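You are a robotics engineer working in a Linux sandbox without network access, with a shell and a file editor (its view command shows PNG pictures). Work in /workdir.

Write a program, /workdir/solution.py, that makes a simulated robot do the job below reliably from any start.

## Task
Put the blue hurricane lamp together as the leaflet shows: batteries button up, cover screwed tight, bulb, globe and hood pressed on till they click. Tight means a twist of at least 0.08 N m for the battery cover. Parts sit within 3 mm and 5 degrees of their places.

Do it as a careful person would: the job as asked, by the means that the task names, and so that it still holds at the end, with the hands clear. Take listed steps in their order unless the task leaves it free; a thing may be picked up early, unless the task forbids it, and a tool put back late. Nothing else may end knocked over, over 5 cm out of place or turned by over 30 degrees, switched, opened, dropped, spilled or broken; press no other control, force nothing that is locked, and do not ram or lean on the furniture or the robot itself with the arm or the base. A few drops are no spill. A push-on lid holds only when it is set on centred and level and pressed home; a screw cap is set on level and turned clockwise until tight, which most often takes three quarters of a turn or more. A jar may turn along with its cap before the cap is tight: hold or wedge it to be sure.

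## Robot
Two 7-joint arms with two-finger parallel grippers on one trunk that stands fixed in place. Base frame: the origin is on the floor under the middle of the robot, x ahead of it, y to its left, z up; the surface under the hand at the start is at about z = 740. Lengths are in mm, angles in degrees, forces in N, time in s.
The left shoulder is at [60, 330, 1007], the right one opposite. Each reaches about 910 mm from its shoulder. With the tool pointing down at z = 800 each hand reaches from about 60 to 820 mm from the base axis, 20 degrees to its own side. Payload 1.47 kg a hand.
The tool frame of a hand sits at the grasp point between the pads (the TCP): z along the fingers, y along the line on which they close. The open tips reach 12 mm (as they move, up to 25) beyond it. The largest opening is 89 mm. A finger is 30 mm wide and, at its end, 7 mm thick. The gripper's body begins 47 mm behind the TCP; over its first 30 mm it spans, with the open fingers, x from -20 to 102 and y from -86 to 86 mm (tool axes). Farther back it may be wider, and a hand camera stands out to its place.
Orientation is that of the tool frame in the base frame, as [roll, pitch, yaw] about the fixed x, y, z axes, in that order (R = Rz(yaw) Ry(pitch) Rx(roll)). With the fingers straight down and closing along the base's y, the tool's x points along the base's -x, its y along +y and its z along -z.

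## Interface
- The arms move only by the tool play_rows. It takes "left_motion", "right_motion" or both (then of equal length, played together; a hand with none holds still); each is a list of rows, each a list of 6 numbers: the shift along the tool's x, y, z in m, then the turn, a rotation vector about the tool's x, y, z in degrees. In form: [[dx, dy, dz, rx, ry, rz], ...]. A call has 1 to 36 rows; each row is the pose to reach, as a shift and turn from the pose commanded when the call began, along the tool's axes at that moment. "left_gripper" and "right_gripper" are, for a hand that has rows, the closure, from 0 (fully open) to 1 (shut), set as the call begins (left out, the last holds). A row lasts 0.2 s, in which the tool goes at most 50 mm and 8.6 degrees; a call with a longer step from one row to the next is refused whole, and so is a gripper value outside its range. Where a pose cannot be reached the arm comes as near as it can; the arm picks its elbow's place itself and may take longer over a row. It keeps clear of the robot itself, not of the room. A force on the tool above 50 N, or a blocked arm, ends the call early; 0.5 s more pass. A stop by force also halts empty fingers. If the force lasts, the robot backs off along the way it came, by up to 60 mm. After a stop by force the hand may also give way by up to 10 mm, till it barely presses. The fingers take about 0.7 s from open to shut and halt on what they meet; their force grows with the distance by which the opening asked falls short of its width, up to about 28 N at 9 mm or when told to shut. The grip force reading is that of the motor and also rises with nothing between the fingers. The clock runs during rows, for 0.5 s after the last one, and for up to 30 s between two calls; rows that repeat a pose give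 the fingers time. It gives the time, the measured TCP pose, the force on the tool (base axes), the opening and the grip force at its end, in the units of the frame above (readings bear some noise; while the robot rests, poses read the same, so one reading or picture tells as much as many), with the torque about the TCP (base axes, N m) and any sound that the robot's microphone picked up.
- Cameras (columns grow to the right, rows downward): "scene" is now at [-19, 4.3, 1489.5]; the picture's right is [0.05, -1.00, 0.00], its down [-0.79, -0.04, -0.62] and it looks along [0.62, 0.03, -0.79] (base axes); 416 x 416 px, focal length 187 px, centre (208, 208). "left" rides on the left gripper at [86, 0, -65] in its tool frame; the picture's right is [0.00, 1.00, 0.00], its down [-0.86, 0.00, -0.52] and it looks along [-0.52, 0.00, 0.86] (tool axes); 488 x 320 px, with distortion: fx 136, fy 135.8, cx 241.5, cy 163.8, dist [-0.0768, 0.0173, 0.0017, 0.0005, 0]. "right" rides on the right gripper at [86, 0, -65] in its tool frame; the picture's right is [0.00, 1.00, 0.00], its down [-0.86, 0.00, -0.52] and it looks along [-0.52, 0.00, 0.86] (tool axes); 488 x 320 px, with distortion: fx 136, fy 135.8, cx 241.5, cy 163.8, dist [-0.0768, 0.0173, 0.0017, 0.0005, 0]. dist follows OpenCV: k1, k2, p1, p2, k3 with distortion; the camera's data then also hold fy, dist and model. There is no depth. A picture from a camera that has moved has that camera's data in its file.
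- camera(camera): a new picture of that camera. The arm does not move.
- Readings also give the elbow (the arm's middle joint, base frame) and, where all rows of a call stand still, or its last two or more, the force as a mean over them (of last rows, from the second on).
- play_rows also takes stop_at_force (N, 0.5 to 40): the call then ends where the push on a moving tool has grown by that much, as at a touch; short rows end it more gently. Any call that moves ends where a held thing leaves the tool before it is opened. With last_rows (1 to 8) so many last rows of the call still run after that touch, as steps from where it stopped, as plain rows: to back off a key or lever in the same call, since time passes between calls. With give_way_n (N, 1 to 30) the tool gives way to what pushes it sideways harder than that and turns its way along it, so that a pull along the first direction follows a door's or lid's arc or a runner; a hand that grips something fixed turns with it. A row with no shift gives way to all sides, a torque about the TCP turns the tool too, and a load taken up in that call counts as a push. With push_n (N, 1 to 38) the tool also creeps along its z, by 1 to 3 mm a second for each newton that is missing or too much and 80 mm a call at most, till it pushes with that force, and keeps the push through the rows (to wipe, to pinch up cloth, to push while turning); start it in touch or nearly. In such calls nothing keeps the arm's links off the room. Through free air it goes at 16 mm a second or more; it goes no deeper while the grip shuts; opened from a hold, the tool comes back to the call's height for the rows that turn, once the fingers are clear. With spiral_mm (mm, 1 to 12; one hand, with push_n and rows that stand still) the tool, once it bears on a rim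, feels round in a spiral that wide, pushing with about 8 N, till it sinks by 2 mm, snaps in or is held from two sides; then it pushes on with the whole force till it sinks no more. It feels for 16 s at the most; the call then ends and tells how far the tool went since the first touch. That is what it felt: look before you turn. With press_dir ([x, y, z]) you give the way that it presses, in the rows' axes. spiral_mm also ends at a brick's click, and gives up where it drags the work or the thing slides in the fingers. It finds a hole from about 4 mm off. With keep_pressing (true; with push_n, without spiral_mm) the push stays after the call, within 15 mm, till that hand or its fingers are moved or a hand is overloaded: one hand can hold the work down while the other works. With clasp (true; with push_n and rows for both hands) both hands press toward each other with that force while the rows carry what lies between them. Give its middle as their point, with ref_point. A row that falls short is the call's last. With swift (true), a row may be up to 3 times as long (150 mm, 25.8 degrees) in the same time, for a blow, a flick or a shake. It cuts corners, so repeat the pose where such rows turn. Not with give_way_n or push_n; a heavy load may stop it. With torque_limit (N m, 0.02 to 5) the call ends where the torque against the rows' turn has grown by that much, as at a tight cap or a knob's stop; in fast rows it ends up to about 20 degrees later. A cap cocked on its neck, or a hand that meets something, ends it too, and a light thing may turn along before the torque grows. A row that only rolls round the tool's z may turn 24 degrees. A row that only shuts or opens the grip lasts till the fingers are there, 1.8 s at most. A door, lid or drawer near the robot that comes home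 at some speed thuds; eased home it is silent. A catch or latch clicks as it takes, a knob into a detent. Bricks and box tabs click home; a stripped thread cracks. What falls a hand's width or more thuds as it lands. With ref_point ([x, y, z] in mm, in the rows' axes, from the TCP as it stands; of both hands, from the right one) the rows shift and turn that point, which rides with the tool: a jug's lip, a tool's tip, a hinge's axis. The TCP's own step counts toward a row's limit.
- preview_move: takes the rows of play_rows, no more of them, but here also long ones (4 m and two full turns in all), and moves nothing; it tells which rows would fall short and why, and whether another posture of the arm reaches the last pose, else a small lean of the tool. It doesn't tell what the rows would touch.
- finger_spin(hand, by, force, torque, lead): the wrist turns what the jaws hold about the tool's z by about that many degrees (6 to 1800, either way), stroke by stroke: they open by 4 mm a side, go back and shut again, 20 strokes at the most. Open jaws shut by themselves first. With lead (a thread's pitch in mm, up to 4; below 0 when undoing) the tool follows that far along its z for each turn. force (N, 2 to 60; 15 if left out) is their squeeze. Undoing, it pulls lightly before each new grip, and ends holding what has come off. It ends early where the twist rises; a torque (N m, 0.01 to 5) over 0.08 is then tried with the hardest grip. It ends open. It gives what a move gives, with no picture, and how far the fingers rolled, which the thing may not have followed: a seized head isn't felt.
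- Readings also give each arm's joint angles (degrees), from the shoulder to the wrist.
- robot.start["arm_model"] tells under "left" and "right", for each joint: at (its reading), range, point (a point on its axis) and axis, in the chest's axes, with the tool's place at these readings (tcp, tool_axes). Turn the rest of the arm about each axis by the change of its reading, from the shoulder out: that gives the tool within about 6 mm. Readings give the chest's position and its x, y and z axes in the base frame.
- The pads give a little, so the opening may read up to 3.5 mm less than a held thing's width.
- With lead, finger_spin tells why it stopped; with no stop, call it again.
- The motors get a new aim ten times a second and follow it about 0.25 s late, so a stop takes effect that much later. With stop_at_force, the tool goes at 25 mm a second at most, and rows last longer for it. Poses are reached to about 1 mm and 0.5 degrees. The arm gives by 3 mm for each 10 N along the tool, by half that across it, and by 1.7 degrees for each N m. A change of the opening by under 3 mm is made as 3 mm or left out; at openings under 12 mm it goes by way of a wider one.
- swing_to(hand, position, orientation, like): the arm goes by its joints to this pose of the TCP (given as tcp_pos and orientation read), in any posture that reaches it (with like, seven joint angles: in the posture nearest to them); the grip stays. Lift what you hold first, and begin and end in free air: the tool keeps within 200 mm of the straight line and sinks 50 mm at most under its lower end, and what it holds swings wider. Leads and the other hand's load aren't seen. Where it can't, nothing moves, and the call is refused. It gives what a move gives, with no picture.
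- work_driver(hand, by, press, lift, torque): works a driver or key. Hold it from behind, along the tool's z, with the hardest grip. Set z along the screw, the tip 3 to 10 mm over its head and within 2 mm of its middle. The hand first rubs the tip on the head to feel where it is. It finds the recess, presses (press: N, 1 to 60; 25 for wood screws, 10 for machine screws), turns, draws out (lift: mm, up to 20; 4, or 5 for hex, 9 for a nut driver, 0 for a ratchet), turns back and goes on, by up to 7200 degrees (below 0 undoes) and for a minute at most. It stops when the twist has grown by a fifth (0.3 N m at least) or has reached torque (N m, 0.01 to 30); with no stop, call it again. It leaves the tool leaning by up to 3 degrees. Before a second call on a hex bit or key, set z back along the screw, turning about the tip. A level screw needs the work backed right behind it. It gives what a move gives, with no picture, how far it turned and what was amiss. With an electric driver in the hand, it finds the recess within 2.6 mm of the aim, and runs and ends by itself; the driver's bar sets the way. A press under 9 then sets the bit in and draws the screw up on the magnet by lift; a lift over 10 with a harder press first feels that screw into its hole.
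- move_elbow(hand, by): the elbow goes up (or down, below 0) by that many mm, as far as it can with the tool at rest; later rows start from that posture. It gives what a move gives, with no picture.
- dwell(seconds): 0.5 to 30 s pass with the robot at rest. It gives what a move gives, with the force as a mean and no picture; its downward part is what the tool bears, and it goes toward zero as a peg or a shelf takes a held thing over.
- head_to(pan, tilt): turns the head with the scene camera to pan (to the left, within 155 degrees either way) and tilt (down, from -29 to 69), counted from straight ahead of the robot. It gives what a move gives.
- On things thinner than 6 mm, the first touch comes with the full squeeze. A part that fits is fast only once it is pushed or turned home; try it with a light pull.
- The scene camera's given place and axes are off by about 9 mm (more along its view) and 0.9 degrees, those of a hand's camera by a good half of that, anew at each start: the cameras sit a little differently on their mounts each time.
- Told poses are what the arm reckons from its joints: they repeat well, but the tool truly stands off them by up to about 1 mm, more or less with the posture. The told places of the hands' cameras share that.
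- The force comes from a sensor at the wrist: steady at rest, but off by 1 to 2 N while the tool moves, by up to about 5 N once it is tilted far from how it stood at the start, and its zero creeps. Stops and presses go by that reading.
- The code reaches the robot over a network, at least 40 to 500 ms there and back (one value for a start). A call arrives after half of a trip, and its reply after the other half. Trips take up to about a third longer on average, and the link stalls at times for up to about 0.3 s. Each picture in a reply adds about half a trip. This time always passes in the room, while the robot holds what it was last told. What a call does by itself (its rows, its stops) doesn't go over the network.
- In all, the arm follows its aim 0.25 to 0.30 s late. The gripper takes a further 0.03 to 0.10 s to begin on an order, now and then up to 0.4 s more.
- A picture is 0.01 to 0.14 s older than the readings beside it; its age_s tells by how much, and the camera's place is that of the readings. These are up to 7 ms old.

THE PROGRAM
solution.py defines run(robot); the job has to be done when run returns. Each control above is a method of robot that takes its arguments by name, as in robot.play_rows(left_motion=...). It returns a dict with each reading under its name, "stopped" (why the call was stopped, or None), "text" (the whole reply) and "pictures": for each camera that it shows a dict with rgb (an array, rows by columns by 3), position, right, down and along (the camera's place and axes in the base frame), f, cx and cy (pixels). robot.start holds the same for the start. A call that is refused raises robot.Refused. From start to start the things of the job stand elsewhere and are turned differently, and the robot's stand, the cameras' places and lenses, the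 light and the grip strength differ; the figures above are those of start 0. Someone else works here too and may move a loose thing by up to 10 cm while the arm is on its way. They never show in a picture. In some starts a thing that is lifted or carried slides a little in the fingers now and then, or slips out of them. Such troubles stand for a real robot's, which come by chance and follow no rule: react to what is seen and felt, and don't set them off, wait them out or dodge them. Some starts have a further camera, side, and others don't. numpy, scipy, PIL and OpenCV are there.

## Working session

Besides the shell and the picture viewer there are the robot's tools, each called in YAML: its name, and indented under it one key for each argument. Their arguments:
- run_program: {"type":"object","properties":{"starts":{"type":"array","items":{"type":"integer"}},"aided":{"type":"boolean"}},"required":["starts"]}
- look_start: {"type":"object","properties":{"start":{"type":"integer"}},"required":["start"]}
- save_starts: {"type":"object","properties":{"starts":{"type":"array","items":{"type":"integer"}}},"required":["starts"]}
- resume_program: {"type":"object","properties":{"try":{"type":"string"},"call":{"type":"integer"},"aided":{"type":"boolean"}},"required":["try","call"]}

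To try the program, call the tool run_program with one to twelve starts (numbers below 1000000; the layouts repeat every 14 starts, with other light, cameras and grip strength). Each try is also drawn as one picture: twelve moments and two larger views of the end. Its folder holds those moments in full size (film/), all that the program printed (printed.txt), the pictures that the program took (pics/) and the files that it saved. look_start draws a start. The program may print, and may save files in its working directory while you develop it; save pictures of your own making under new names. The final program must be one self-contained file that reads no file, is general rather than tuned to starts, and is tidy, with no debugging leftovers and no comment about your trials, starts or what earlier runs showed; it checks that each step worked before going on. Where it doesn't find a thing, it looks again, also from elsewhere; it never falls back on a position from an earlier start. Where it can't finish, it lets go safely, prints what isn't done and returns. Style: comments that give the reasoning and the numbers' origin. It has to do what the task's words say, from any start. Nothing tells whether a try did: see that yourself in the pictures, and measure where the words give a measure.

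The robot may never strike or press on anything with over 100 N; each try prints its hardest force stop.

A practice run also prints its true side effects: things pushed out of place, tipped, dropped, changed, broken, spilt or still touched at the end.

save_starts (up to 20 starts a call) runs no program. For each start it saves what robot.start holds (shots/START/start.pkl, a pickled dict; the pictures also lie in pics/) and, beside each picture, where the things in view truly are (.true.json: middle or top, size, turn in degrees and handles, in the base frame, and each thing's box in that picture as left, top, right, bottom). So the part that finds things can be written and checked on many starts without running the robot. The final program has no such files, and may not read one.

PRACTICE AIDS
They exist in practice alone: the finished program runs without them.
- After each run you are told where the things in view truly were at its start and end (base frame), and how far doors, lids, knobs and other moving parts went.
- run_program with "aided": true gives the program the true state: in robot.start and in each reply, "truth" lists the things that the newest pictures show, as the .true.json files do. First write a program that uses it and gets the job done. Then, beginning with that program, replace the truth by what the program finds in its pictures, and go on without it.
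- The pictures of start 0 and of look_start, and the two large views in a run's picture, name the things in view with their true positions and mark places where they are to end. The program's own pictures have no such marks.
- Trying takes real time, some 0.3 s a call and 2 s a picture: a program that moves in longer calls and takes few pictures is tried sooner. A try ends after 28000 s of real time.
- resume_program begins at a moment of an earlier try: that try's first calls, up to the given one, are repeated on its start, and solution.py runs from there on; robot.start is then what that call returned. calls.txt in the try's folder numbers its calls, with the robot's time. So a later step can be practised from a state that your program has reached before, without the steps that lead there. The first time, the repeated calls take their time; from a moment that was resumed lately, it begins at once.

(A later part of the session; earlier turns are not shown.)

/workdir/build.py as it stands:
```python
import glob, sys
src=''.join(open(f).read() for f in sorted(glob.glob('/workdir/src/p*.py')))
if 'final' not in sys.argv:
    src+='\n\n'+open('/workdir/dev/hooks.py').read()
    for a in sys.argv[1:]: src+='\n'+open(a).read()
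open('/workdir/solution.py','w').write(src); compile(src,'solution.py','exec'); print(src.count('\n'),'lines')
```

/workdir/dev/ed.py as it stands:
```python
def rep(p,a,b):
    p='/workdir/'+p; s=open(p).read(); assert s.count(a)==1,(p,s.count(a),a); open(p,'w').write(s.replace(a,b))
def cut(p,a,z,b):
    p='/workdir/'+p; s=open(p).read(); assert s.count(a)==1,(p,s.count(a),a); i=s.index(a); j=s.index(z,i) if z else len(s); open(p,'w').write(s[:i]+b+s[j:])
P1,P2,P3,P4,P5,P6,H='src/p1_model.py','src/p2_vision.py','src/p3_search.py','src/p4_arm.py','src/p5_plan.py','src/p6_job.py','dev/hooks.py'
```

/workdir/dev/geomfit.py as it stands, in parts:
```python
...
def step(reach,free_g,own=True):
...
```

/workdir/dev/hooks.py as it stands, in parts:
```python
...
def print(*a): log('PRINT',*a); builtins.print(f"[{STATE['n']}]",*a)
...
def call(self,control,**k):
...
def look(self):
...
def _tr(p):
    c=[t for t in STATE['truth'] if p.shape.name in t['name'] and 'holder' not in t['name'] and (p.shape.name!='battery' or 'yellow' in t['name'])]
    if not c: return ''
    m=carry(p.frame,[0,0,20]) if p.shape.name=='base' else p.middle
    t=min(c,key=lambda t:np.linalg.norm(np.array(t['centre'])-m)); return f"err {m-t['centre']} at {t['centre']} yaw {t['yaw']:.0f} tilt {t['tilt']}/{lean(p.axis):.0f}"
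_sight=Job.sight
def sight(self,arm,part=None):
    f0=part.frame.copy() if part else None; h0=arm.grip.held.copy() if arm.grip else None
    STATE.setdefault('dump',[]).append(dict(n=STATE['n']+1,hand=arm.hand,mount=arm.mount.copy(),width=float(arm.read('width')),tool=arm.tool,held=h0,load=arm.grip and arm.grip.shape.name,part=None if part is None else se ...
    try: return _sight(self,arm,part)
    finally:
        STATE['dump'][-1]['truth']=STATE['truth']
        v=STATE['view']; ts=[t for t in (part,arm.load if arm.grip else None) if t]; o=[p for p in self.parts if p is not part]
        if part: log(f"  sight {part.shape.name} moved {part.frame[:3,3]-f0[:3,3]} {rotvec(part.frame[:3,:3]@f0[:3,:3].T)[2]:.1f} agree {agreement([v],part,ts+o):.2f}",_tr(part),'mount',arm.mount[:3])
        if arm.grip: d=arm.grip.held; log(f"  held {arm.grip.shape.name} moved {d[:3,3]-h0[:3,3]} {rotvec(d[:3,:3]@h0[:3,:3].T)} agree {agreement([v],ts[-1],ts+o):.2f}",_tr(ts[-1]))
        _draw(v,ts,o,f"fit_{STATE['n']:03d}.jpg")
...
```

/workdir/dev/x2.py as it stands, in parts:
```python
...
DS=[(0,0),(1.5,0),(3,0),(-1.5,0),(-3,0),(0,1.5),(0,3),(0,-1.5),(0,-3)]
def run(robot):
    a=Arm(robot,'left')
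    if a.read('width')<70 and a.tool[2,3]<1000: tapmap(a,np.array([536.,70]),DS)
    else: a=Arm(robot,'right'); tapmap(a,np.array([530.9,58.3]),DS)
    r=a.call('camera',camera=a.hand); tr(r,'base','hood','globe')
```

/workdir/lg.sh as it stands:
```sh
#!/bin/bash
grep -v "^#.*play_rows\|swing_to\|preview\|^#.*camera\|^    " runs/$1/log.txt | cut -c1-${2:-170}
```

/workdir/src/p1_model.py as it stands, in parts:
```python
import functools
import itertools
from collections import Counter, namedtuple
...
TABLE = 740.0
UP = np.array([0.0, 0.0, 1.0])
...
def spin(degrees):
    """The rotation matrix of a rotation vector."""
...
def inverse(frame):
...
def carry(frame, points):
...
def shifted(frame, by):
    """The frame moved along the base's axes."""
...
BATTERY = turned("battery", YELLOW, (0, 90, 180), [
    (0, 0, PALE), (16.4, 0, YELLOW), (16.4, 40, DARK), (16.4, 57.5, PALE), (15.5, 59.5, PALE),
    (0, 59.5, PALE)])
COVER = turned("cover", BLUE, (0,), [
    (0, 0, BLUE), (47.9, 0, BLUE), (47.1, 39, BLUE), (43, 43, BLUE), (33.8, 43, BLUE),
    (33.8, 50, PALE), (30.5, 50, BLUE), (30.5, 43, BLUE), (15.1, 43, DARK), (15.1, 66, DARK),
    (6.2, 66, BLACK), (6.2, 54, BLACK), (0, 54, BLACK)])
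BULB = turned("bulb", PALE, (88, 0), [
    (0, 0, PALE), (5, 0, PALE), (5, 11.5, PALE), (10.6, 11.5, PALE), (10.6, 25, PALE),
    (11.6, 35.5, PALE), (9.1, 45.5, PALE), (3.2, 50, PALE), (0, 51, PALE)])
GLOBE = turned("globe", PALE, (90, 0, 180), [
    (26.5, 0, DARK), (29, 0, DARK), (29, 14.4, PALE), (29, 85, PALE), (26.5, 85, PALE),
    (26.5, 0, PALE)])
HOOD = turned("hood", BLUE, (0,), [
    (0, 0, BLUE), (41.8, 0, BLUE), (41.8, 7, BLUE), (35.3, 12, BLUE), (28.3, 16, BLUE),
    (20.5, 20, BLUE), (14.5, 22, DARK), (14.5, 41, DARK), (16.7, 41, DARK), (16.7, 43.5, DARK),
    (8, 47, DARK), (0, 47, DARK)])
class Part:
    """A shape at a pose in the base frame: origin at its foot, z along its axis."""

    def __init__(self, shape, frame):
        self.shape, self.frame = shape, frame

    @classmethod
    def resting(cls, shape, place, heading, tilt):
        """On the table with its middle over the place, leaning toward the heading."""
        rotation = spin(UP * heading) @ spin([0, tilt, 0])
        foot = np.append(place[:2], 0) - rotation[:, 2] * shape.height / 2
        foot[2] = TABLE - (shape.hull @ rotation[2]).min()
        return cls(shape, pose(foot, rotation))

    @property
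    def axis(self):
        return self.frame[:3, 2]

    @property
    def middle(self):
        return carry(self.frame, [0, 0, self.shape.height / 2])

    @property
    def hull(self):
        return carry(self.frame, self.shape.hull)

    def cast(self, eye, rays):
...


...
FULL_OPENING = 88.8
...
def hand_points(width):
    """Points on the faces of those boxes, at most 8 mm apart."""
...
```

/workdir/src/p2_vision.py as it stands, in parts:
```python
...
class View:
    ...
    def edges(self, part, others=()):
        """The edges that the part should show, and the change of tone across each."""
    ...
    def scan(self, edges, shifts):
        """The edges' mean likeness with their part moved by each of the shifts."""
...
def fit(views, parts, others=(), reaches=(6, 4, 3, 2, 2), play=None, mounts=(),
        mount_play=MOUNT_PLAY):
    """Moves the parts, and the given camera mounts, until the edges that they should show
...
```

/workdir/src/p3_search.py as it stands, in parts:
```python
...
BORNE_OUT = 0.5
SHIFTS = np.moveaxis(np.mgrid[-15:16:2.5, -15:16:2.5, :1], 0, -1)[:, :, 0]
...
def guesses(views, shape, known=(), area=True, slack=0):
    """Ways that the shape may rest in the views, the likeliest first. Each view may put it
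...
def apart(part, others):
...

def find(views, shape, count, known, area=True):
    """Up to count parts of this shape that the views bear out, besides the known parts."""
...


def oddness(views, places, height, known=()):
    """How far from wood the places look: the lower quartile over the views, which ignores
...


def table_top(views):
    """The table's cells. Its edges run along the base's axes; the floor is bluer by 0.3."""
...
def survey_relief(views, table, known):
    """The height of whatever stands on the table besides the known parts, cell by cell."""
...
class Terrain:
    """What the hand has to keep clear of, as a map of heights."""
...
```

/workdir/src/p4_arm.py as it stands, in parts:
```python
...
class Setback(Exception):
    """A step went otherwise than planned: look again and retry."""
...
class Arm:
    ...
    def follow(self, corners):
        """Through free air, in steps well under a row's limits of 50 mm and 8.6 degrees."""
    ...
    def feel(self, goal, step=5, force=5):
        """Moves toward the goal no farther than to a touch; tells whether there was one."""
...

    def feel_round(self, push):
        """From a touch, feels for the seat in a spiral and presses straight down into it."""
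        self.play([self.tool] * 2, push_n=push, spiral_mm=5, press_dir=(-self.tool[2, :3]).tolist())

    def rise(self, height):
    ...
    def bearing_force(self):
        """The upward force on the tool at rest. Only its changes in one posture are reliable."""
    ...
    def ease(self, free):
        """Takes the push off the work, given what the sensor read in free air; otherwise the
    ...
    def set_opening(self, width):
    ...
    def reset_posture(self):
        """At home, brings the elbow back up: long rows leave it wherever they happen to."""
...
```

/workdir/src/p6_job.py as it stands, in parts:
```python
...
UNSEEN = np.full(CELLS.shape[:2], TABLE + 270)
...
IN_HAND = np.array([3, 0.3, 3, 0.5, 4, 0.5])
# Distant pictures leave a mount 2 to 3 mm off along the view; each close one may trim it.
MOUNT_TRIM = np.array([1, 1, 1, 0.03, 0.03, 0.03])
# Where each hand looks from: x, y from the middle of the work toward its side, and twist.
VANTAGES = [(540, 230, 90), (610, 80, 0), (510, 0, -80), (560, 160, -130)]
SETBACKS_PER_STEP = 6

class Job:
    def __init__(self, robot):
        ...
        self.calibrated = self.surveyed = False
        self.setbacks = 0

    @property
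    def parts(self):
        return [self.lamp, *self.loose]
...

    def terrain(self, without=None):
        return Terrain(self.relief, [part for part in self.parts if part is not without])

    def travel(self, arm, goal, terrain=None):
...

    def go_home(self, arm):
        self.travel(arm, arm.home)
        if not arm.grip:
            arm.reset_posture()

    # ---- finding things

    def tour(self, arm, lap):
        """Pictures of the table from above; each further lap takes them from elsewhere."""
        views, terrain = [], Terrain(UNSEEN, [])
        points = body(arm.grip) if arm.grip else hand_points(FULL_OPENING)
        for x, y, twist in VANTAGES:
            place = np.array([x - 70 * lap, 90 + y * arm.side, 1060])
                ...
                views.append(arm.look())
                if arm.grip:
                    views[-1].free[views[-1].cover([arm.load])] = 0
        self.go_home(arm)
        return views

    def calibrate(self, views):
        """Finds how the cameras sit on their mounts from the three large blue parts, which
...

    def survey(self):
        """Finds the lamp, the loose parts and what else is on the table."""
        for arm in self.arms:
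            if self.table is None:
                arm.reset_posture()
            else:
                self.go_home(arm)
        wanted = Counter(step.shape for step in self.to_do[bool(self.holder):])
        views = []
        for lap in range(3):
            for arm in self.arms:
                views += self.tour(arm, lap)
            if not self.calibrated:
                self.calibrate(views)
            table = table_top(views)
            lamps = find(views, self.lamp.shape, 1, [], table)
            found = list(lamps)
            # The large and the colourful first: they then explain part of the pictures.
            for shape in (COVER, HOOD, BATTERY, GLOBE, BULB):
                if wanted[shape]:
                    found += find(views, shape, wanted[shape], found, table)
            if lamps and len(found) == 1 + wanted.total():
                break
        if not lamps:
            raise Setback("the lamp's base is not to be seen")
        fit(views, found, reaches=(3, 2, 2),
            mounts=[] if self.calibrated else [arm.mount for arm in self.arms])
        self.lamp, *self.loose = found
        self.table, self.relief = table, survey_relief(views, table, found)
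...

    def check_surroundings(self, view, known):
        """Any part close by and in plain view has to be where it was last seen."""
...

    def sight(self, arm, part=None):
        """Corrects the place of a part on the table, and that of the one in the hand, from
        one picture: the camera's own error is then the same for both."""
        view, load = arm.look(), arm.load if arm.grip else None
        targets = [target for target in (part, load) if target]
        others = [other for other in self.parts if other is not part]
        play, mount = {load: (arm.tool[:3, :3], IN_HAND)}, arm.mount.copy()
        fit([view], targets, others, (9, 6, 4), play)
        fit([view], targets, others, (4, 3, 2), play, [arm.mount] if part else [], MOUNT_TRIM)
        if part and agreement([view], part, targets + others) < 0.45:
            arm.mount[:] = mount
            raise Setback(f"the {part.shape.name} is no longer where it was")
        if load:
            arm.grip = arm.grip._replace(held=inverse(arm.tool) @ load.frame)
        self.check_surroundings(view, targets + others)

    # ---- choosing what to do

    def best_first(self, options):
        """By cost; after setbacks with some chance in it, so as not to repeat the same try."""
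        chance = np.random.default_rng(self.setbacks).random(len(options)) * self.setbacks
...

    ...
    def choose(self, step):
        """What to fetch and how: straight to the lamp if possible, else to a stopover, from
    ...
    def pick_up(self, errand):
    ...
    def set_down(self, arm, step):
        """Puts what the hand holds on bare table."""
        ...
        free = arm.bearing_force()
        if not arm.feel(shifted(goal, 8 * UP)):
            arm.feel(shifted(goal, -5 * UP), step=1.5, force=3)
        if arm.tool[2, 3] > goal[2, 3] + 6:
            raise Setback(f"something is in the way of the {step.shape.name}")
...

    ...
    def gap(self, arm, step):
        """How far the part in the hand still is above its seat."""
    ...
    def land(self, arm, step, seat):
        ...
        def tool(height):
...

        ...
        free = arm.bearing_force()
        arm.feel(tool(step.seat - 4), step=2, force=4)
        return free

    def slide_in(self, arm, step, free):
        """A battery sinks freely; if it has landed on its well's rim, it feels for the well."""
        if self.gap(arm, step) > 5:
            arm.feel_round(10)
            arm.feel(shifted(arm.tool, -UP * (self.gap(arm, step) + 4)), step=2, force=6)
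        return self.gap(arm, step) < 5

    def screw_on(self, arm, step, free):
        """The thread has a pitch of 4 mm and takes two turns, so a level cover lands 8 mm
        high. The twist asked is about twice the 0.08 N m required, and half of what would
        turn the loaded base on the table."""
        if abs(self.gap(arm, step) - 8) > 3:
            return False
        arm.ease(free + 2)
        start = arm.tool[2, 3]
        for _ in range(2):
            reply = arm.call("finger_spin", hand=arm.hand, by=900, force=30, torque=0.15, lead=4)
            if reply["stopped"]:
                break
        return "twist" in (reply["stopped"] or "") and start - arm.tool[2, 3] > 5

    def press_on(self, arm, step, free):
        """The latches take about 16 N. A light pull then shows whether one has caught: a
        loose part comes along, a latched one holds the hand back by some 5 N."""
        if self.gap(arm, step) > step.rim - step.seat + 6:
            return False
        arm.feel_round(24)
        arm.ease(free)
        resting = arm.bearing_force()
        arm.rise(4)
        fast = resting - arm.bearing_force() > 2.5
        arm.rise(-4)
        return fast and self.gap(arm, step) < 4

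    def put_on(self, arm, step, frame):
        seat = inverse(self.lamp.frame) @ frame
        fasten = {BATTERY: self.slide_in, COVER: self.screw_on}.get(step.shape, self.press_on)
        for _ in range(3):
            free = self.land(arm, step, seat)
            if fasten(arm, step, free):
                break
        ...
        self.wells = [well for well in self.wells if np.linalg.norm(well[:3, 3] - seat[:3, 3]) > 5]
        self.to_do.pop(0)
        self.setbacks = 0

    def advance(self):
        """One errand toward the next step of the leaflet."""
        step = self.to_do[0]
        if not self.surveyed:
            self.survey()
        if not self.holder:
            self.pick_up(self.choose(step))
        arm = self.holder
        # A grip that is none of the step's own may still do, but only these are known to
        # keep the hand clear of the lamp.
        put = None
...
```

View /workdir/view/a.png

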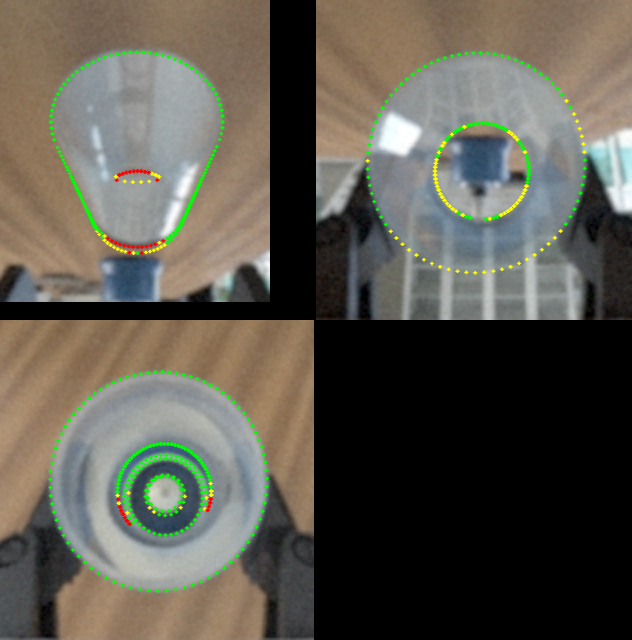

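```bash
cd /workdir/dev && python3 - <<'EOF'
from ed import *
# ---- search
cut(P3,"def find(views","def oddness",'''def find(views, shape, count, known, area=True, earlier=()):
    """Up to count parts of this shape that the views bear out, besides the known parts.
    Where such parts were seen earlier in the job is worth a try as well."""
    tried = guesses(views, shape, known, area)[:count + 3]
    tried += [Part(shape, part.frame) for part in earlier if part.shape is shape]
    for part in tried:
        fit(views, [part], known, reaches=(4, 3, 2))
    found = []
    for score, part in sorted(((agreement(views, part, known), part) for part in tried),
                              key=lambda entry: -entry[0]):
        if score > BORNE_OUT and len(found) < count and apart(part, [*known, *found]):
            found.append(part)
    return found


def nudge(view, part, others, shifts):
    """Moves the part by the shift at which the view shows it best; near ones are favoured."""
    shifts = shifts.reshape(-1, 3)
    scores = view.scan(view.edges(part, others), shifts) - 0.01 * np.linalg.norm(shifts, axis=1)
    part.frame = shifted(part.frame, shifts[scores.argmax()])


''')
# ---- arm
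rep(P4,'''    def feel_round(self, push):''','''    def lower(self, goal):
        """Feels down to the goal till the load rests on something; a graze stops it only once."""
        for _ in range(4):
            height = self.tool[2, 3]
            if not self.feel(goal, step=2, force=4) or height - self.tool[2, 3] < 0.6:
                break

    def feel_round(self, push):''')
rep(P4,'''        self.play([self.tool] * 2, push_n=push, spiral_mm=5, press_dir=(-self.tool[2, :3]).tolist())''',
'''        self.play([self.tool] * 2, push_n=push, spiral_mm=4, press_dir=(-self.tool[2, :3]).tolist())''')
# ---- job
rep(P6,"MOUNT_TRIM = np.array([1, 1, 1, 0.03, 0.03, 0.03])","MOUNT_TRIM = np.array([1.5, 1.5, 1.5, 0.03, 0.03, 0.03])")
rep(P6,"SETBACKS_PER_STEP = 6","ERRANDS_PER_STEP = 8")
rep(P6,"        self.setbacks = 0\n\n    @property\n    def parts","        self.errands = self.setbacks = 0\n\n    @property\n    def parts")
cut(P6,"    @property\n    def holder","    def terrain","")
cut(P6,"    def go_home","    # ---- finding","""    def go_home(self, arm):
        self.travel(arm, arm.home)
        arm.reset_posture()

""")
cut(P6,"        views, terrain = [], Terrain(UNSEEN, [])","        for x, y, twist","        views, terrain, points = [], Terrain(UNSEEN, []), hand_points(FULL_OPENING)\n")
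cut(P6,"                if arm.grip:\n                    views[-1].free","        self.go_home(arm)\n        return views","")
cut(P6,"    def survey(self):","    def check_surroundings",'''    def survey(self):
        """Finds the lamp, the loose parts and what else is on the table."""
        wanted = Counter([self.lamp.shape] + [step.shape for step in self.to_do])
        views = []
        for lap in range(3):
            for arm in self.arms:
                views += self.tour(arm, lap)
            if not self.calibrated:
                self.calibrate(views)
            table, found = table_top(views), []
            # The large and the colourful first, as they then explain part of the pictures;
            # and twice, since of two parts side by side only one may stand out at first.
            for shape in [self.lamp.shape, COVER, HOOD, BATTERY, GLOBE, BULB] * 2:
                if count := wanted[shape] - sum(part.shape is shape for part in found):
                    found += find(views, shape, count, found, table,
                                  self.parts if self.calibrated else ())
            if len(found) == wanted.total():
                break
        found.sort(key=lambda part: part.shape is not self.lamp.shape)
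        if not found or found[0].shape is not self.lamp.shape:
            raise Setback("the lamp's base is not to be seen")
        fit(views, found, reaches=(3, 2, 2),
            mounts=[] if self.calibrated else [arm.mount for arm in self.arms])
        self.lamp, *self.loose = found
        self.table, self.relief = table, survey_relief(views, table, found)
        self.calibrated = self.surveyed = True

''')
cut(P6,"    def sight(self","    # ---- choosing",'''    def sight(self, arm, part=None):
        """Corrects the place of a part on the table, and that of the one in the hand, from
        one picture: the camera's own error is then the same for both."""
        view, load = arm.look(), arm.load if arm.grip else None
        known = [*self.parts, load] if load else self.parts
        if part:
            nudge(view, part, known, SHIFTS)
        targets = [target for target in (part, load) if target]
        fit([view], targets, [other for other in known if other not in targets],
            play={load: (arm.tool[:3, :3], IN_HAND)})
        if load:
            arm.grip = arm.grip._replace(held=inverse(arm.tool) @ load.frame)
        if part and agreement([view], part, known) < 0.35:
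            raise Setback(f"the {part.shape.name} is no longer where it was")
        if not load:
            fit([view], [part], known, (4, 3, 2), mounts=[arm.mount], mount_play=MOUNT_TRIM)
        if self.surveyed:
            self.check_surroundings(view, known)

''')
rep(P6,"""        if not arm.feel(shifted(goal, 8 * UP)):
            arm.feel(shifted(goal, -5 * UP), step=1.5, force=3)
""","""        if not arm.feel(shifted(goal, 8 * UP)):
            arm.feel(shifted(goal, -8 * UP), step=1.5, force=3)
""")
rep(P6,"        arm.feel(tool(step.seat - 4), step=2, force=4)\n","        arm.lower(tool(step.seat - 6))\n")
cut(P6,"    def slide_in(","    def put_on(",'''    def slide_in(self, arm, step, free):
        """A battery sinks freely into its well from up to 1.7 mm off. If it has landed on the
        rim, it is tried on a ring of places, lifted in between so as not to drag the base."""
        landed = arm.tool
        for angle in range(0, 360, 60):
            if abs(self.gap(arm, step) - (step.rim - step.seat)) > 6:
                break
            aside = shifted(landed, spin(UP * angle) @ [2.4, 0, 0])
            arm.rise(7)
            arm.follow([shifted(aside, 4 * UP)])
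            arm.lower(shifted(aside, UP * (step.seat - step.rim - 6)))
        return self.gap(arm, step) < 6

    def screw_on(self, arm, step, free):
        """The thread has a pitch of 4 mm and takes two turns, so the cover lands 8 mm high
        and a twist that rises much sooner means it is cocked. The twist asked is nearly twice
        the 0.08 N m required, and half of what would turn the loaded base on the table."""
        if self.gap(arm, step) > 15:
            return False
        arm.ease(free + 2)
        reply = arm.call("finger_spin", hand=arm.hand, by=1080, force=30, torque=0.15, lead=4)
        rolled = abs(reply["fingers rolled"])
        if "twist" in (reply["stopped"] or "") and rolled > 450:
            return True
        arm.call("finger_spin", hand=arm.hand, by=-rolled - 90, force=30, lead=-4)
        arm.play([arm.tool], **{f"{arm.hand}_gripper": 1})
        return False

    def press_on(self, arm, step, free):
        """The latches take about 16 N. A light pull then shows whether one has caught: a
        loose part comes along, a latched one holds the hand back by some 5 N."""
        if self.gap(arm, step) > step.rim - step.seat + 7:
            return False
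        arm.feel_round(24)
        arm.ease(free)
        resting = arm.bearing_force()
        arm.rise(4)
        fast = resting - arm.bearing_force() > 3
        arm.rise(-4)
        return fast

''')
rep(P6,"        self.to_do.pop(0)\n        self.setbacks = 0\n","        self.to_do.pop(0)\n        self.errands = self.setbacks = 0\n")
cut(P6,"        step = self.to_do[0]\n        if not self.surveyed","        # A grip that is none",'''        step = self.to_do[0]
        self.errands += 1
        if not self.surveyed:
            self.survey()
        errand = self.choose(step)
        arm = errand.arm
        self.pick_up(errand)
''')
cut(P6,"def run(robot):",None,'''    def recover(self):
        """After a setback: hands empty and out of the way, and nothing taken as known."""
        self.setbacks += 1
        self.surveyed = False
        for arm in self.arms:
            for _ in range(2):
                with contextlib.suppress(Setback, arm.robot.Refused):
                    if arm.grip:
                        self.set_down(arm, self.to_do[0])
            with contextlib.suppress(Setback, arm.robot.Refused):
                if arm.grip:
                    arm.feel(shifted(arm.tool, UP * (TABLE - arm.load.hull[:, 2].min())))
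                    arm.set_opening(arm.grip.opening)
                self.go_home(arm)
                arm.set_opening(FULL_OPENING)


def run(robot):
    job = Job(robot)
    for arm in job.arms:
        arm.reset_posture()
    while job.to_do and job.errands < ERRANDS_PER_STEP:
        try:
            job.advance()
        except (Setback, robot.Refused) as trouble:
            print(f"Setback: {trouble}.")
            job.recover()
    if job.to_do:
        print("Not done:", ", ".join(step.shape.name for step in job.to_do))
    else:
        print("The lamp is put together.")
''')
rep(P6,"        self.go_home(arm)\n\n\n    def recover","        self.go_home(arm)\n\n    def recover")
rep(P1,"import functools\n","import contextlib\nimport functools\n")
# hooks: true in-hand pose
rep(H,"""agree {agreement([v],ts[-1],ts+o):.2f}",_tr(ts[-1]))""","""agree {agreement([v],ts[-1],ts+o):.2f}",_tr(ts[-1]),'TRUEHELD',_th(arm))""")
rep(H,"_sight=Job.sight\n","""def _th(arm):
    p=arm.load; c=[t for t in STATE['truth'] if p.shape.name in t['name'] and 'holder' not in t['name'] and (p.shape.name!='battery' or 'yellow' in t['name'])]
    if not c: return ''
    t=min(c,key=lambda t:np.linalg.norm(np.array(t['centre'])-p.middle)); return carry(inverse(arm.tool),t['centre'])
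_sight=Job.sight
""")
rep(H,"""tilt {t['tilt']}/""","""tilt {t['tilt']}/""")
rep(H,"""f"err {m-t['centre']} at {t['centre']} yaw {t['yaw']:.0f} tilt""","""f"err {m-t['centre']} at {[round(c) for c in t['centre']]} y{t['yaw']:.0f} tilt""")
EOF
cd ..; grep -o "'fingers rolled.\{0,200\}" runs/022*/log.txt | head -2; python3 build.py
```

```text
'fingers rolled: 729.0', 'strokes: 6', 'stopped: the twist at the wrist rose to the torque asked for']
1379 lines
```

run_program:
  starts: [1,2,3,4,5,6]
  aided: true

```text
start 1: the program ran to its end; ended at 760 s after 402 calls; force stops 0; side effects: none; picture: runs/028_start1/film.png
truly, at the start (base frame, mm): lamp base middle [514.0, 150.0, 760.0], turned 21.0 degrees; yellow battery middle [802.0, 117.0, 770.0], turned -146.0 degrees; yellow battery middle [665.0, 203.0, 770.0], turned -34.0 degrees; yellow battery middle [594.0, 280.0, 770.0], turned 163.0 degrees; battery cover middle [483.0, -11.0, 773.0], turned -134.0 degrees; lamp bulb middle [781.0, -133.0, 751.0], turned -3.0 degrees; lamp globe middle [646.0, 60.0, 769.0], turned -14.0 degrees; lamp hood middle [628.0, -76.0, 763.0], turned -107.0 degrees; driftwood stick middle [640.0, 505.0, 747.0], turned 1.0 degrees; driftwood stick middle [650.0, 565.0, 747.0], turned -2.0 degrees; bulb holder middle [730.0, 40.0, 748.0], turned -90.0 degrees; driftwood stick middle [670.0, 625.0, 747.0], turned -2.0 degrees
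truly, at the end (base frame, mm): lamp base middle [511.0, 151.0, 760.0], turned 18.0 degrees; yellow battery middle [497.0, 135.0, 777.0], turned -158.0 degrees; yellow battery middle [504.0, 172.0, 777.0], turned -90.0 degrees; yellow battery middle [532.0, 147.0, 777.0], turned 152.0 degrees; battery cover middle [511.0, 151.0, 803.0], turned -117.0 degrees; lamp bulb middle [781.0, -133.0, 751.0], turned -3.0 degrees; lamp globe middle [646.0, 60.0, 769.0], turned -14.0 degrees; lamp hood middle [628.0, -76.0, 763.0], turned -107.0 degrees; driftwood stick middle [640.0, 505.0, 747.0], turned 1.0 degrees; driftwood stick middle [650.0, 565.0, 747.0], turned -2.0 degrees
[151] Setback: neither hand can take the bulb as it lies.
[186] Setback: neither hand can take the bulb as it lies.
[221] Setback: neither hand can take the bulb as it lies.
[256] Setback: neither hand can take the bulb as it lies.
[291] Setback: neither hand can take the bulb as it lies.
[326] Setback: neither hand can take the bulb as it lies.
[361] Setback: neither hand can take the bulb as it lies.
[396] Setback: neither hand can take the bulb as it lies.
[402] Not done: bulb, globe, hood
402 calls, clock 760.2, real 364s

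start 2: the program ran to its end; ended at 782 s after 394 calls; force stops 0; side effects: none; picture: runs/028_start2/film.png
truly, at the start (base frame, mm): lamp base middle [732.0, 268.0, 760.0], turned -138.0 degrees; yellow battery middle [558.0, 273.0, 770.0], turned 153.0 degrees; yellow battery middle [707.0, 416.0, 770.0], turned -104.0 degrees; yellow battery middle [415.0, 274.0, 770.0], turned 11.0 degrees; battery cover middle [629.0, 103.0, 773.0], turned 10.0 degrees; lamp bulb middle [516.0, 201.0, 751.0], turned -100.0 degrees; lamp globe middle [501.0, 86.0, 769.0], turned -48.0 degrees; lamp hood middle [747.0, 4.0, 763.0], turned -174.0 degrees; bulb holder middle [730.0, 140.0, 748.0], turned -90.0 degrees; driftwood stick middle [640.0, 605.0, 747.0], turned 1.0 degrees; driftwood stick middle [650.0, 665.0, 747.0], turned -2.0 degrees
truly, at the end (base frame, mm): lamp base middle [724.0, 268.0, 760.0], turned -149.0 degrees; battery cover middle [724.0, 268.0, 803.0], turned -20.0 degrees; lamp globe middle [724.0, 268.0, 856.0], turned 169.0 degrees; lamp hood middle [724.0, 268.0, 914.0], turned -150.0 degrees; driftwood stick middle [640.0, 605.0, 747.0], turned 1.0 degrees
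[35] Setback: the battery is no longer where it was.
[126] Setback: the battery has slipped out of the left hand.
[269] The globe has not gone home; lining it up again.
[285] The globe has not gone home; lining it up again.
[318] Setback: the base is no longer where it was.
[394] The lamp is put together.
394 calls, clock 781.5, real 395s

start 3: the program ran to its end; ended at 1573 s after 741 calls; force stops 0; side effects: none; picture: runs/028_start3/film.png
truly, at the start (base frame, mm): lamp base middle [466.0, 452.0, 760.0], turned 160.0 degrees; yellow battery middle [607.0, 278.0, 770.0], turned 71.0 degrees; yellow battery middle [703.0, 52.0, 770.0], turned 14.0 degrees; yellow battery middle [419.0, 251.0, 770.0], turned 47.0 degrees; battery cover middle [524.0, 139.0, 773.0], turned -159.0 degrees; lamp bulb middle [793.0, 33.0, 751.0], turned 40.0 degrees; lamp globe middle [742.0, 250.0, 769.0], turned -21.0 degrees; lamp hood middle [606.0, -32.0, 763.0], turned -60.0 degrees; bulb holder middle [730.0, 140.0, 748.0], turned -90.0 degrees
truly, at the end (base frame, mm): lamp base middle [468.0, 448.0, 760.0], turned 151.0 degrees; yellow battery middle [489.0, 448.0, 777.0], turned 73.0 degrees; yellow battery middle [456.0, 467.0, 777.0], turned -15.0 degrees; yellow battery middle [457.0, 428.0, 777.0], turned 79.0 degrees; battery cover middle [468.0, 448.0, 803.0], turned -113.0 degrees; lamp globe middle [468.0, 448.0, 856.0], turned 27.0 degrees; lamp hood middle [468.0, 448.0, 914.0], turned -69.0 degrees; driftwood stick middle [640.0, 605.0, 747.0], turned 1.0 degrees
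[207] Setback: the globe is no longer where it was.
[268] The globe has not gone home; lining it up again.
[316] The hood has not gone home; lining it up again.
[332] The hood has not gone home; lining it up again.
[348] The hood has not gone home; lining it up again.
[348] Setback: the hood won't go home.
[419] The hood has not gone home; lining it up again.
[436] The hood has not gone home; lining it up again.
[453] The hood has not gone home; lining it up again.
[453] Setback: the hood won't go home.
[525] The hood has not gone home; lining it up again.
[542] The hood has not gone home; lining it up again.
[558] The hood has not gone home; lining it up again.
[558] Setback: the hood won't go home.
[630] The hood has not gone home; lining it up again.
[647] The hood has not gone home; lining it up again.
[665] The hood has not gone home; lining it up again.
[665] Setback: the hood won't go home.
[741] The lamp is put together.
741 calls, clock 1572.8, real 713s

start 4: the program ran to its end; ended at 639 s after 326 calls; force stops 0; side effects: none; picture: runs/028_start4/film.png
truly, at the start (base frame, mm): lamp base middle [661.0, -174.0, 760.0], turned -18.0 degrees; yellow battery middle [646.0, 158.0, 770.0], turned -115.0 degrees; yellow battery middle [580.0, 134.0, 770.0], turned -79.0 degrees; yellow battery middle [616.0, 241.0, 770.0], turned 77.0 degrees; battery cover middle [435.0, 129.0, 773.0], turned 108.0 degrees; lamp bulb middle [478.0, 283.0, 751.0], turned 80.0 degrees; lamp globe middle [561.0, 335.0, 769.0], turned -82.0 degrees; lamp hood middle [575.0, 24.0, 763.0], turned 137.0 degrees; driftwood stick middle [590.0, 505.0, 747.0], turned 1.0 degrees; bulb holder middle [680.0, 40.0, 748.0], turned -90.0 degrees; driftwood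 stick middle [600.0, 565.0, 747.0], turned -2.0 degrees
truly, at the end (base frame, mm): lamp base middle [660.0, -173.0, 760.0], turned -15.0 degrees; battery cover middle [660.0, -173.0, 803.0], turned 96.0 degrees; lamp bulb middle [660.0, -173.0, 851.0], turned 150.0 degrees; lamp globe middle [660.0, -173.0, 857.0], turned 149.0 degrees; lamp hood middle [660.0, -174.0, 917.0], turned 117.0 degrees; driftwood stick middle [590.0, 505.0, 747.0], turned 1.0 degrees; driftwood stick middle [600.0, 565.0, 747.0], turned -2.0 degrees; driftwood stick middle [620.0, 625.0, 747.0], turned -2.0 degrees
[35] Setback: the battery is no longer where it was.
[326] The lamp is put together.
326 calls, clock 639.2, real 325s

start 5: the program ran to its end; ended at 1789 s after 812 calls; force stops 0; side effects: none; picture: runs/028_start5/film.png
truly, at the start (base frame, mm): lamp base middle [560.0, 100.0, 760.0], turned -90.0 degrees; yellow battery middle [632.0, 228.0, 770.0], turned 72.0 degrees; yellow battery middle [515.0, 311.0, 770.0], turned -161.0 degrees; yellow battery middle [574.0, 301.0, 770.0], turned 60.0 degrees; battery cover middle [558.0, -71.0, 773.0], turned -84.0 degrees; lamp bulb middle [462.0, 149.0, 751.0], turned -148.0 degrees; lamp globe middle [661.0, 341.0, 769.0], turned -137.0 degrees; lamp hood middle [354.0, 52.0, 763.0], turned -20.0 degrees; driftwood stick middle [590.0, 505.0, 747.0], turned 1.0 degrees; driftwood stick middle [600.0, 565.0, 747.0], turned -2.0 degrees
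truly, at the end (base frame, mm): lamp base middle [560.0, 100.0, 760.0], turned -90.0 degrees; yellow battery middle [548.0, 119.0, 777.0], turned 25.0 degrees; yellow battery middle [517.0, 358.0, 757.0], turned 176.0 degrees; yellow battery middle [581.0, 101.0, 777.0], turned 56.0 degrees; battery cover middle [558.0, -71.0, 773.0], turned -84.0 degrees; lamp bulb middle [462.0, 149.0, 751.0], turned -148.0 degrees; lamp globe middle [661.0, 341.0, 769.0], turned -137.0 degrees; lamp hood middle [354.0, 52.0, 763.0], turned -20.0 degrees; driftwood stick middle [590.0, 505.0, 747.0], turned 1.0 degrees; driftwood stick middle [600.0, 565.0, 747.0], turned -2.0 degrees; driftwood stick middle [620.0, 625.0, 747.0], turned -2.0 degrees
[78] Setback: the battery has slipped out of the left hand.
[148] Setback: the battery has slipped out of the left hand.
[242] Setback: the battery is not to be seen.
[336] Setback: the battery is not to be seen.
[430] Setback: the battery is not to be seen.
[524] Setback: the battery is not to be seen.
[618] Setback: the battery is not to be seen.
[712] Setback: the battery is not to be seen.
[806] Setback: the battery is not to be seen.
[812] Not done: battery, cover, bulb, globe, hood
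812 calls, clock 1789.0, real 779s

start 6: the program ran to its end; ended at 629 s after 305 calls; force stops 0; side effects: none; picture: runs/028_start6/film.png
truly, at the start (base frame, mm): lamp base middle [512.0, 67.0, 760.0], turned -127.0 degrees; yellow battery middle [502.0, 263.0, 770.0], turned 163.0 degrees; yellow battery middle [634.0, 71.0, 770.0], turned 42.0 degrees; yellow battery middle [711.0, 259.0, 770.0], turned 58.0 degrees; battery cover middle [572.0, -114.0, 773.0], turned 25.0 degrees; lamp bulb middle [821.0, 338.0, 751.0], turned -9.0 degrees; lamp globe middle [729.0, 134.0, 769.0], turned 40.0 degrees; lamp hood middle [777.0, -90.0, 763.0], turned 11.0 degrees
truly, at the end (base frame, mm): lamp base middle [507.0, 61.0, 760.0], turned -137.0 degrees; battery cover middle [507.0, 61.0, 803.0], turned 54.0 degrees; lamp globe middle [507.0, 61.0, 856.0], turned 165.0 degrees; lamp hood middle [507.0, 61.0, 914.0], turned 33.0 degrees
[107] Setback: the cover is no longer where it was.
[305] The lamp is put together.
305 calls, clock 629.1, real 298s
```

```bash
cd /workdir && ./lg.sh 028_start4 190 | sed -n '/CHOOSE bulb/,$p' | grep -v "sight base"; grep -A11 "\[2, 24, 4\]" runs/028_start4/log.txt | grep "^#" | sed 's/ j \[.*el [0-9]*//' | cut -c1-210
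```

```text
CHOOSE bulb left grip 1 cost 1.8+1.1 pick [476.2 268.9 771.6] tw -71 put [ 647.1 -163.1  867. ] tw 9 0.1s
  sight bulb moved [-2.1 -2.8 -0. ] 0.2 agree 0.74 err [-1.  -0.3  0.2] at [478, 283, 751] y80 tilt 88/88 mount [-4.2  2.3  1.2]
  held bulb moved [-0.9  0.1  0.1] [ 0.  -0.4  0. ] agree 0.29 err [0.5 0.3 0.3] at [477, 283, 792] y66 tilt 88/89 TRUEHELD [-1.1  0.5 26.5]
  held bulb moved [ 0.6  0.1 -0.5] [ 0. -0.  0.] agree 0.56 err [ 0.3 -0.4  2.2] at [664, -173, 922] y146 tilt 1/0 TRUEHELD [-2.9  0.1 27. ]
  held bulb moved [0.  0.1 0. ] [0.  0.2 0. ] agree 0.58 err [-0.1 -1.   1.8] at [663, -174, 871] y146 tilt 1/0 TRUEHELD [-2.6 -0.5 26.8]
FASTEN bulb gap 12.5 -> 2.7 True
CHOOSE globe left grip 1 cost 2.5+1.1 pick [578.8 337.8 778.9] tw 3 put [ 655.2 -169.   870.7] tw 8 0.1s
  sight globe moved [-1.  -3.3  0. ] -0.5 agree 0.74 err [ 2.1 -2.  -0. ] at [561, 335, 769] y-82 tilt 90/90 mount [-4.2  2.6  1.1]
  held globe moved [-0.9  0.3  0.8] [-0.2 -0.3 -0.3] agree 0.45 err [ 0.5 -0.1  0.5] at [560, 333, 808] y95 tilt 90/91 TRUEHELD [-5.7 -0.1 18.6]
  held globe moved [-1.   0.3  0.9] [-0.2  0.7 -0.2] agree 0.57 err [ 0.1  0.2 -0.3] at [662, -175, 936] y145 tilt 1/1 TRUEHELD [-6.7  0.4 18.3]
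  held globe moved [0.7 0.1 0.6] [0.  0.2 0. ] agree 0.62 err [ 0.6 -0.7 -0.6] at [664, -174, 875] y145 tilt 1/0 TRUEHELD [-6.5  0.  17.8]
FASTEN globe gap 1.0 -> 1.1 True
CHOOSE hood right grip 3 cost 0.3+0.3 pick [570.9  20.3 792.5] tw -5 put [ 657.2 -175.5  943.5] tw -4 0.1s
  sight hood moved [1.4 1.1 0. ] 0.2 agree 0.84 err [1.8 0.1 0.5] at [575, 24, 763] y137 tilt 0/0 mount [-0.6 -7.3  7.2]
  held hood moved [-0.7  0.2 -0.3] [-0.3 -0.7 -0.1] agree 0.77 err [1.3 0.1 0.4] at [575, 24, 803] y137 tilt 0/1 TRUEHELD [-9.1 -0.5 28.1]
  held hood moved [ 0.9  0.  -0.2] [ 0.1 -0.3  0.1] agree 0.77 err [ 1.8 -0.3  1. ] at [662, -174, 982] y117 tilt 0/0 TRUEHELD [-8.9 -0.5 28.2]
  held hood moved [-0.4  0.1  0.3] [-0.1  0.2 -0. ] agree 0.76 err [ 1.6 -0.5  1. ] at [661, -172, 932] y117 tilt 1/0 TRUEHELD [-9.1 -0.6 28.6]
FASTEN hood gap 3.0 -> 2.4 True
PRINT The lamp is put together.
#252 495.1 l play_rows [2, 24, 4] at [ 647.2 -164.3  869.1] F [1.  0.5 6.7] w 22.9 ['the left tool went since the first touch: [-0.3, -0.8, -1.2]']
#253 496.2 l play_rows [2] at [ 647.2 -164.2  869.1] F [1.  0.5 6.6] w 22.9 
#254 497.1 l play_rows [1] at [ 646.9 -163.4  869.3] F [1.7 0.7 3. ] w 22.9 
#255 498.1 l play_rows [2] at [ 646.9 -163.3  869.3] F [1.7 0.4 3. ] w 22.9 
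#256 499.0 l play_rows [1] at [ 647.1 -163.2  869.6] F [ 2.3 -1.2 -0.4] w 22.9 
#257 500.1 l play_rows [2] at [ 646.8 -163.   869.6] F [ 3.2 -2.  -0.9] w 22.9 
#258 501.0 l play_rows [1] at [ 647.  -163.   869.4] F [ 0.9 -0.1  3.5] w 22.9 
#259 502.0 l play_rows [2] at [ 647.  -162.9  869.3] F [ 1.9 -0.6  3.6] w 22.9 
#260 502.9 l play_rows [1] at [ 646.8 -162.9  869.4] F [ 2.7 -1.4  1.7] w 22.9 
#261 504.4 l play_rows [1, 0.5495495495495495] at [ 646.3 -162.1  867.7] F [ 1.4  0.7 -0.7] w 40.0 
#262 510.1 l play_rows [25] at [ 380.   480.6 1088.5] F [ 0.4 -0.1  0.3] w 40.0 
#283 561.8 l play_rows [2, 24, 4] at [ 651.1 -169.3  873.6] F [4.2 6.1 6.9] w 58.0 ['the left tool went since the first touch: [-3.4, -0.6, -0.2]']
#284 562.9 l play_rows [2] at [ 651.1 -169.5  873.6] F [5.2 5.7 7. ] w 58.0 
#285 563.7 l play_rows [1] at [ 651.1 -169.5  873.9] F [6.4 3.6 2.2] w 58.0 
#286 564.8 l play_rows [2] at [ 651.  -169.6  874. ] F [6.2 3.8 2.4] w 58.0 
#287 565.7 l play_rows [1] at [ 650.4 -169.8  874.6] F [ 7.3  2.4 -1.2] w 58.0 
#288 566.8 l play_rows [2] at [ 650.4 -169.7  874.6] F [ 7.1  2.6 -1.2] w 58.0 
#289 567.6 l play_rows [1] at [ 650.6 -169.6  874.2] F [6.1 4.  2.2] w 58.0 
#290 568.7 l play_rows [2] at [ 650.5 -169.7  874.2] F [6.3 3.8 2.1] w 58.0 
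#291 569.6 l play_rows [1] at [ 650.3 -169.7  874.3] F [7.1 3.  0.4] w 58.0 
#292 571.3 l play_rows [1, 0.1216216216216216] at [ 650.6 -169.4  874.3] F [ 1.1  0.6 -0.8] w 77.9 
#293 578.1 l play_rows [30] at [ 386.7  480.2 1087.6] F [ 0.1 -0.2  0.3] w 77.9 
#315 625.1 r play_rows [2, 24, 4] at [ 658.  -174.3  945.1] F [-1.8 -1.2  7.8] w 33.7 ['the right tool went since the first touch: [0.0, -0.2, -1.0]']
#316 626.1 r play_rows [2] at [ 658.1 -174.3  945.1] F [-1.8 -1.2  7.6] w 33.7 
#317 627.0 r play_rows [1] at [ 657.1 -174.7  945.5] F [-0.2 -1.   2.2] w 33.7 
#318 628.1 r play_rows [2] at [ 656.9 -174.8  945.5] F [-0.4 -0.7  2.5] w 33.7 
#319 629.0 r play_rows [1] at [ 656.4 -175.6  946.7] F [-0.2 -1.3 -0.8] w 33.7 
#320 630.0 r play_rows [2] at [ 656.7 -175.3  947.5] F [-0.6 -1.2 -0.8] w 33.7 
#321 630.9 r play_rows [1] at [ 657.  -175.1  945.6] F [-0.8 -0.9  1.2] w 33.7 
#322 632.0 r play_rows [2] at [ 657.2 -175.   945.6] F [-1.  -1.   2.5] w 33.7 
#323 632.8 r play_rows [1] at [ 657.1 -175.   945.7] F [-0.3 -1.   0.5] w 33.7 
#324 633.9 r play_rows [1, 0.4369369369369369] at [ 657.1 -175.   945.5] F [-0.5 -1.2 -0.2] w 50.0 
#325 638.2 r play_rows [18] at [ 379.6 -329.6 1090.7] F [-0.2 -0.1 -1. ] w 50.0 
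```

```bash
cd /workdir && for s in 2 3 6; do echo == $s; grep "FASTEN \(bulb\|globe\|hood\)\|\[2, 24, 4\]" runs/028_start$s/log.txt | sed 's/ j \[.*el [0-9]*//; s/the \(left\|right\) tool went since the first touch//; s/stopped in row 2 ([a-z ]*)://' | cut -c1-170 | head -16; done; for s in 2 4 6 3; do ./lg.sh 028_start$s 190 | grep -B2 -A2 "no longer"; done
```

```text
== 2
#232 471.4 l play_rows [2, 24, 4] at [715.  271.7 868.5] F [-0.6  0.3  8.5] w 22.8 [': [0.0, -0.2, -1.8]']
FASTEN bulb gap 13.5 -> 3.0 True
#263 534.9 l play_rows [2, 24, 4] at [723.  269.6 872.1] F [1.1 2.1 6.9] w 57.6 [': [-0.2, -0.2, -0.1]']
FASTEN globe gap 0.4 -> 0.4 False
#279 570.8 l play_rows [2, 24, 4] at [723.1 269.8 872.1] F [1.4 0.9 5.5] w 57.6 [': [-0.4, -0.3, 0.0]']
FASTEN globe gap 0.7 -> 0.7 False
#295 606.4 l play_rows [2, 24, 4] at [717.4 269.  873.6] F [10.6  2.1  7.8] w 57.6 [': [-6.0, -1.0, 1.5]']
FASTEN globe gap 0.4 -> 0.8 True
#383 766.8 l play_rows [2, 24, 4] at [717.9 266.4 942.7] F [-2.9 -0.3  2.3] w 33.2 [': [-0.5, -1.7, -9.0]', 'heard: snap, snap', ' it sank and bears again, or is held fro
FASTEN hood gap 8.7 -> -0.3 True
== 3
#171 389.0 l play_rows [2, 24, 4] at [479.  436.8 867.5] F [ 0.6  1.5 -1. ] w 22.8 [': [-0.4, -1.6, -1.5]', 'heard: snap', ' it sank and bears again, or is held from two 
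FASTEN bulb gap 1.9 -> 0.3 True
#262 578.7 l play_rows [2, 24, 4] at [465.7 440.9 870.7] F [-3.5 -2.2 10.7] w 58.0 [': [0.6, 0.7, -0.2]']
FASTEN globe gap 0.6 -> 3.0 False
#278 603.5 l play_rows [2, 24, 4] at [466.1 439.6 869.2] F [-2.  -0.1  2.6] w 58.0 [': [-0.1, 0.0, -6.7]', 'heard: snap', ' it sank and bears again, or is held from two s
FASTEN globe gap 4.7 -> -1.5 True
#310 672.6 l play_rows [2, 24, 4] at [467.1 452.7 941.8] F [-1.7 -3.4  8.7] w 33.2 [': [0.3, 0.3, -0.2]']
FASTEN hood gap 2.9 -> 3.1 False
#326 710.4 l play_rows [2, 24, 4] at [466.5 452.3 941.7] F [-1.3 -3.4  6.4] w 33.2 [': [-0.6, 0.0, -0.2]']
FASTEN hood gap 2.7 -> 2.7 False
#342 748.0 l play_rows [2, 24, 4] at [465.8 452.2 941.2] F [-1.7 -3.4  9.3] w 33.2 [': [-0.7, 0.1, -0.2]']
FASTEN hood gap 2.9 -> 3.1 False
#413 894.3 l play_rows [2, 24, 4] at [466.6 451.3 940.1] F [-0.6 -3.9  8.8] w 33.2 [': [0.5, 0.5, -0.3]']
FASTEN hood gap 2.5 -> 2.6 False
#430 933.5 l play_rows [2, 24, 4] at [465.9 451.  939.7] F [ 0.7 -2.3  8.3] w 33.2 [': [-0.3, -0.2, -0.5]']
FASTEN hood gap 2.1 -> 2.2 False
== 6
#210 446.1 r play_rows [2, 24, 4] at [507.5  49.5 867.3] F [-0.5 -0.1 -0.5] w 22.3 [': [2.3, -0.8, -12.8]', 'heard: snap', ' it sank and bears again, or is held from two 
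FASTEN bulb gap 15.1 -> 3.9 True
#263 557.5 r play_rows [2, 24, 4] at [498.1  61.4 872.4] F [-2.5  1.6  7.9] w 56.9 [': [0.5, -5.8, 0.4]']
FASTEN globe gap 1.4 -> 2.0 True
#294 613.6 r play_rows [2, 24, 4] at [500.7  59.5 941.5] F [ 0.1 -1.6  0.8] w 33.6 [': [0.4, -0.4, -10.3]', 'heard: snap, snap', ' it sank and bears again, or is held fro
FASTEN hood gap 10.0 -> -0.1 True
CHOOSE battery left grip 1 cost 0.0+0.7 pick [555.  276.4 804.5] tw 6 put [709.4 266.2 811.5] tw 18 0.1s
  sight battery moved [1.8 5.6 0. ] -0.0 agree 0.07 err [-44.2 -19.   -0.2] at [605, 301, 770] y152 tilt 0/0 mount [1.8 0.6 6. ]
PRINT Setback: the battery is no longer where it was.
SURVEY 6s cpu [array([ 1.8,  0.6,  6. ,  0. , -0.1, -0.5]), array([ -4.9,   4.5, -12.7,   0.1,   0.5,  -0.3])]
CHOOSE battery left grip 1 cost 0.0+0.7 pick [601.7 305.  804.5] tw -12 put [709.3 266.  811.5] tw 18 0.1s
--
  sight base moved [-10.9   1.9  -0. ] -0.0 agree 0.00 err [-2.2  4.4  0. ] at [722, 267, 760] y-149 tilt 0/0 mount [ 1.8 -0.1  9.7]
  held hood moved [ 1.2 -0.1 -0.4] [ 0.2 -0.2  0.1] agree 0.73 err [0.2 0.3 1.4] at [731, 270, 980] y-150 tilt 1/0 TRUEHELD [-6.6  0.2 29.5]
PRINT Setback: the base is no longer where it was.
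  held hood moved [-1.2 -0.1  0.2] [ 0.2 -0.1  0.1] agree 0.73 err [ 0.4  1.  -0. ] at [566, -3, 837] y171 tilt 2/0 TRUEHELD [-6.6  0.9 28.7]
SURVEY 5s cpu [array([ 1.8, -0.1,  9.7,  0.1, -0.1, -0.5]), array([ -4.9,   4.5, -12.7,   0.1,   0.5,  -0.3])]
CHOOSE battery right grip 1 cost 2.0+0.1 pick [578.4 131.2 804.5] tw 3 put [ 635.8 -182.6  811.5] tw -3 0.1s
  sight battery moved [-1.4 -1.6  0. ] 0.0 agree 0.02 err [-66.1 -25.5  -0.2] at [646, 158, 770] y-115 tilt 0/0 mount [-0.6 -5.1  2.9]
PRINT Setback: the battery is no longer where it was.
SURVEY 6s cpu [array([-4.2,  3.1, -0.7, -0.1, -0.5,  0.6]), array([-0.6, -5.1,  2.9, -0.4, -0.2,  0. ])]
CHOOSE battery left grip 0 cost 0.0+0.1 pick [542.3 211.4 804.5] tw 14 put [448.8 -12.8 804.5] tw -4 3.6s
CHOOSE cover right grip 1 cost 0.0+0.2 pick [ 571.7 -115.1  816.6] tw 7 put [511.5  66.5 846.6] tw -4 0.1s
  sight cover moved [-2.2 -2.   0. ] 0.0 agree -0.04 err [55.5 24.9  0. ] at [514, -142, 773] y24 tilt 0/0 mount [-2.8 -2.2 -4.6]
PRINT Setback: the cover is no longer where it was.
SURVEY 5s cpu [array([ 0.3, -0.1,  3.9, -0.2,  0.3,  0.5]), array([-2.8, -2.2, -4.6, -0.2, -0. ,  0.5])]
CHOOSE cover right grip 1 cost 0.0+0.2 pick [ 512.5 -142.7  816.6] tw -23 put [511.5  66.6 846.6] tw 12 0.1s
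CHOOSE globe left grip 1 cost 0.7+1.7 pick [454.4  74.5 778.9] tw -44 put [463.1 460.4 870.7] tw -108 0.1s
  sight globe moved [ 1.4 -0.1  0. ] -1.2 agree 0.06 err [76.9 -0.8  0. ] at [378, 90, 769] y179 tilt 90/90 mount [2.3 5.6 2.9]
PRINT Setback: the globe is no longer where it was.
SURVEY 6s cpu [array([ 2.3,  5.6,  2.9, -0.7,  0.4,  0.2]), array([-0.2, -2.1, -5.6,  0.4,  0.4,  0.3])]
CHOOSE globe left grip 1 cost 0.7+1.7 pick [374.3  75.  778.5] tw -28 put [462.  462.6 870.7] tw -108 0.1s
```

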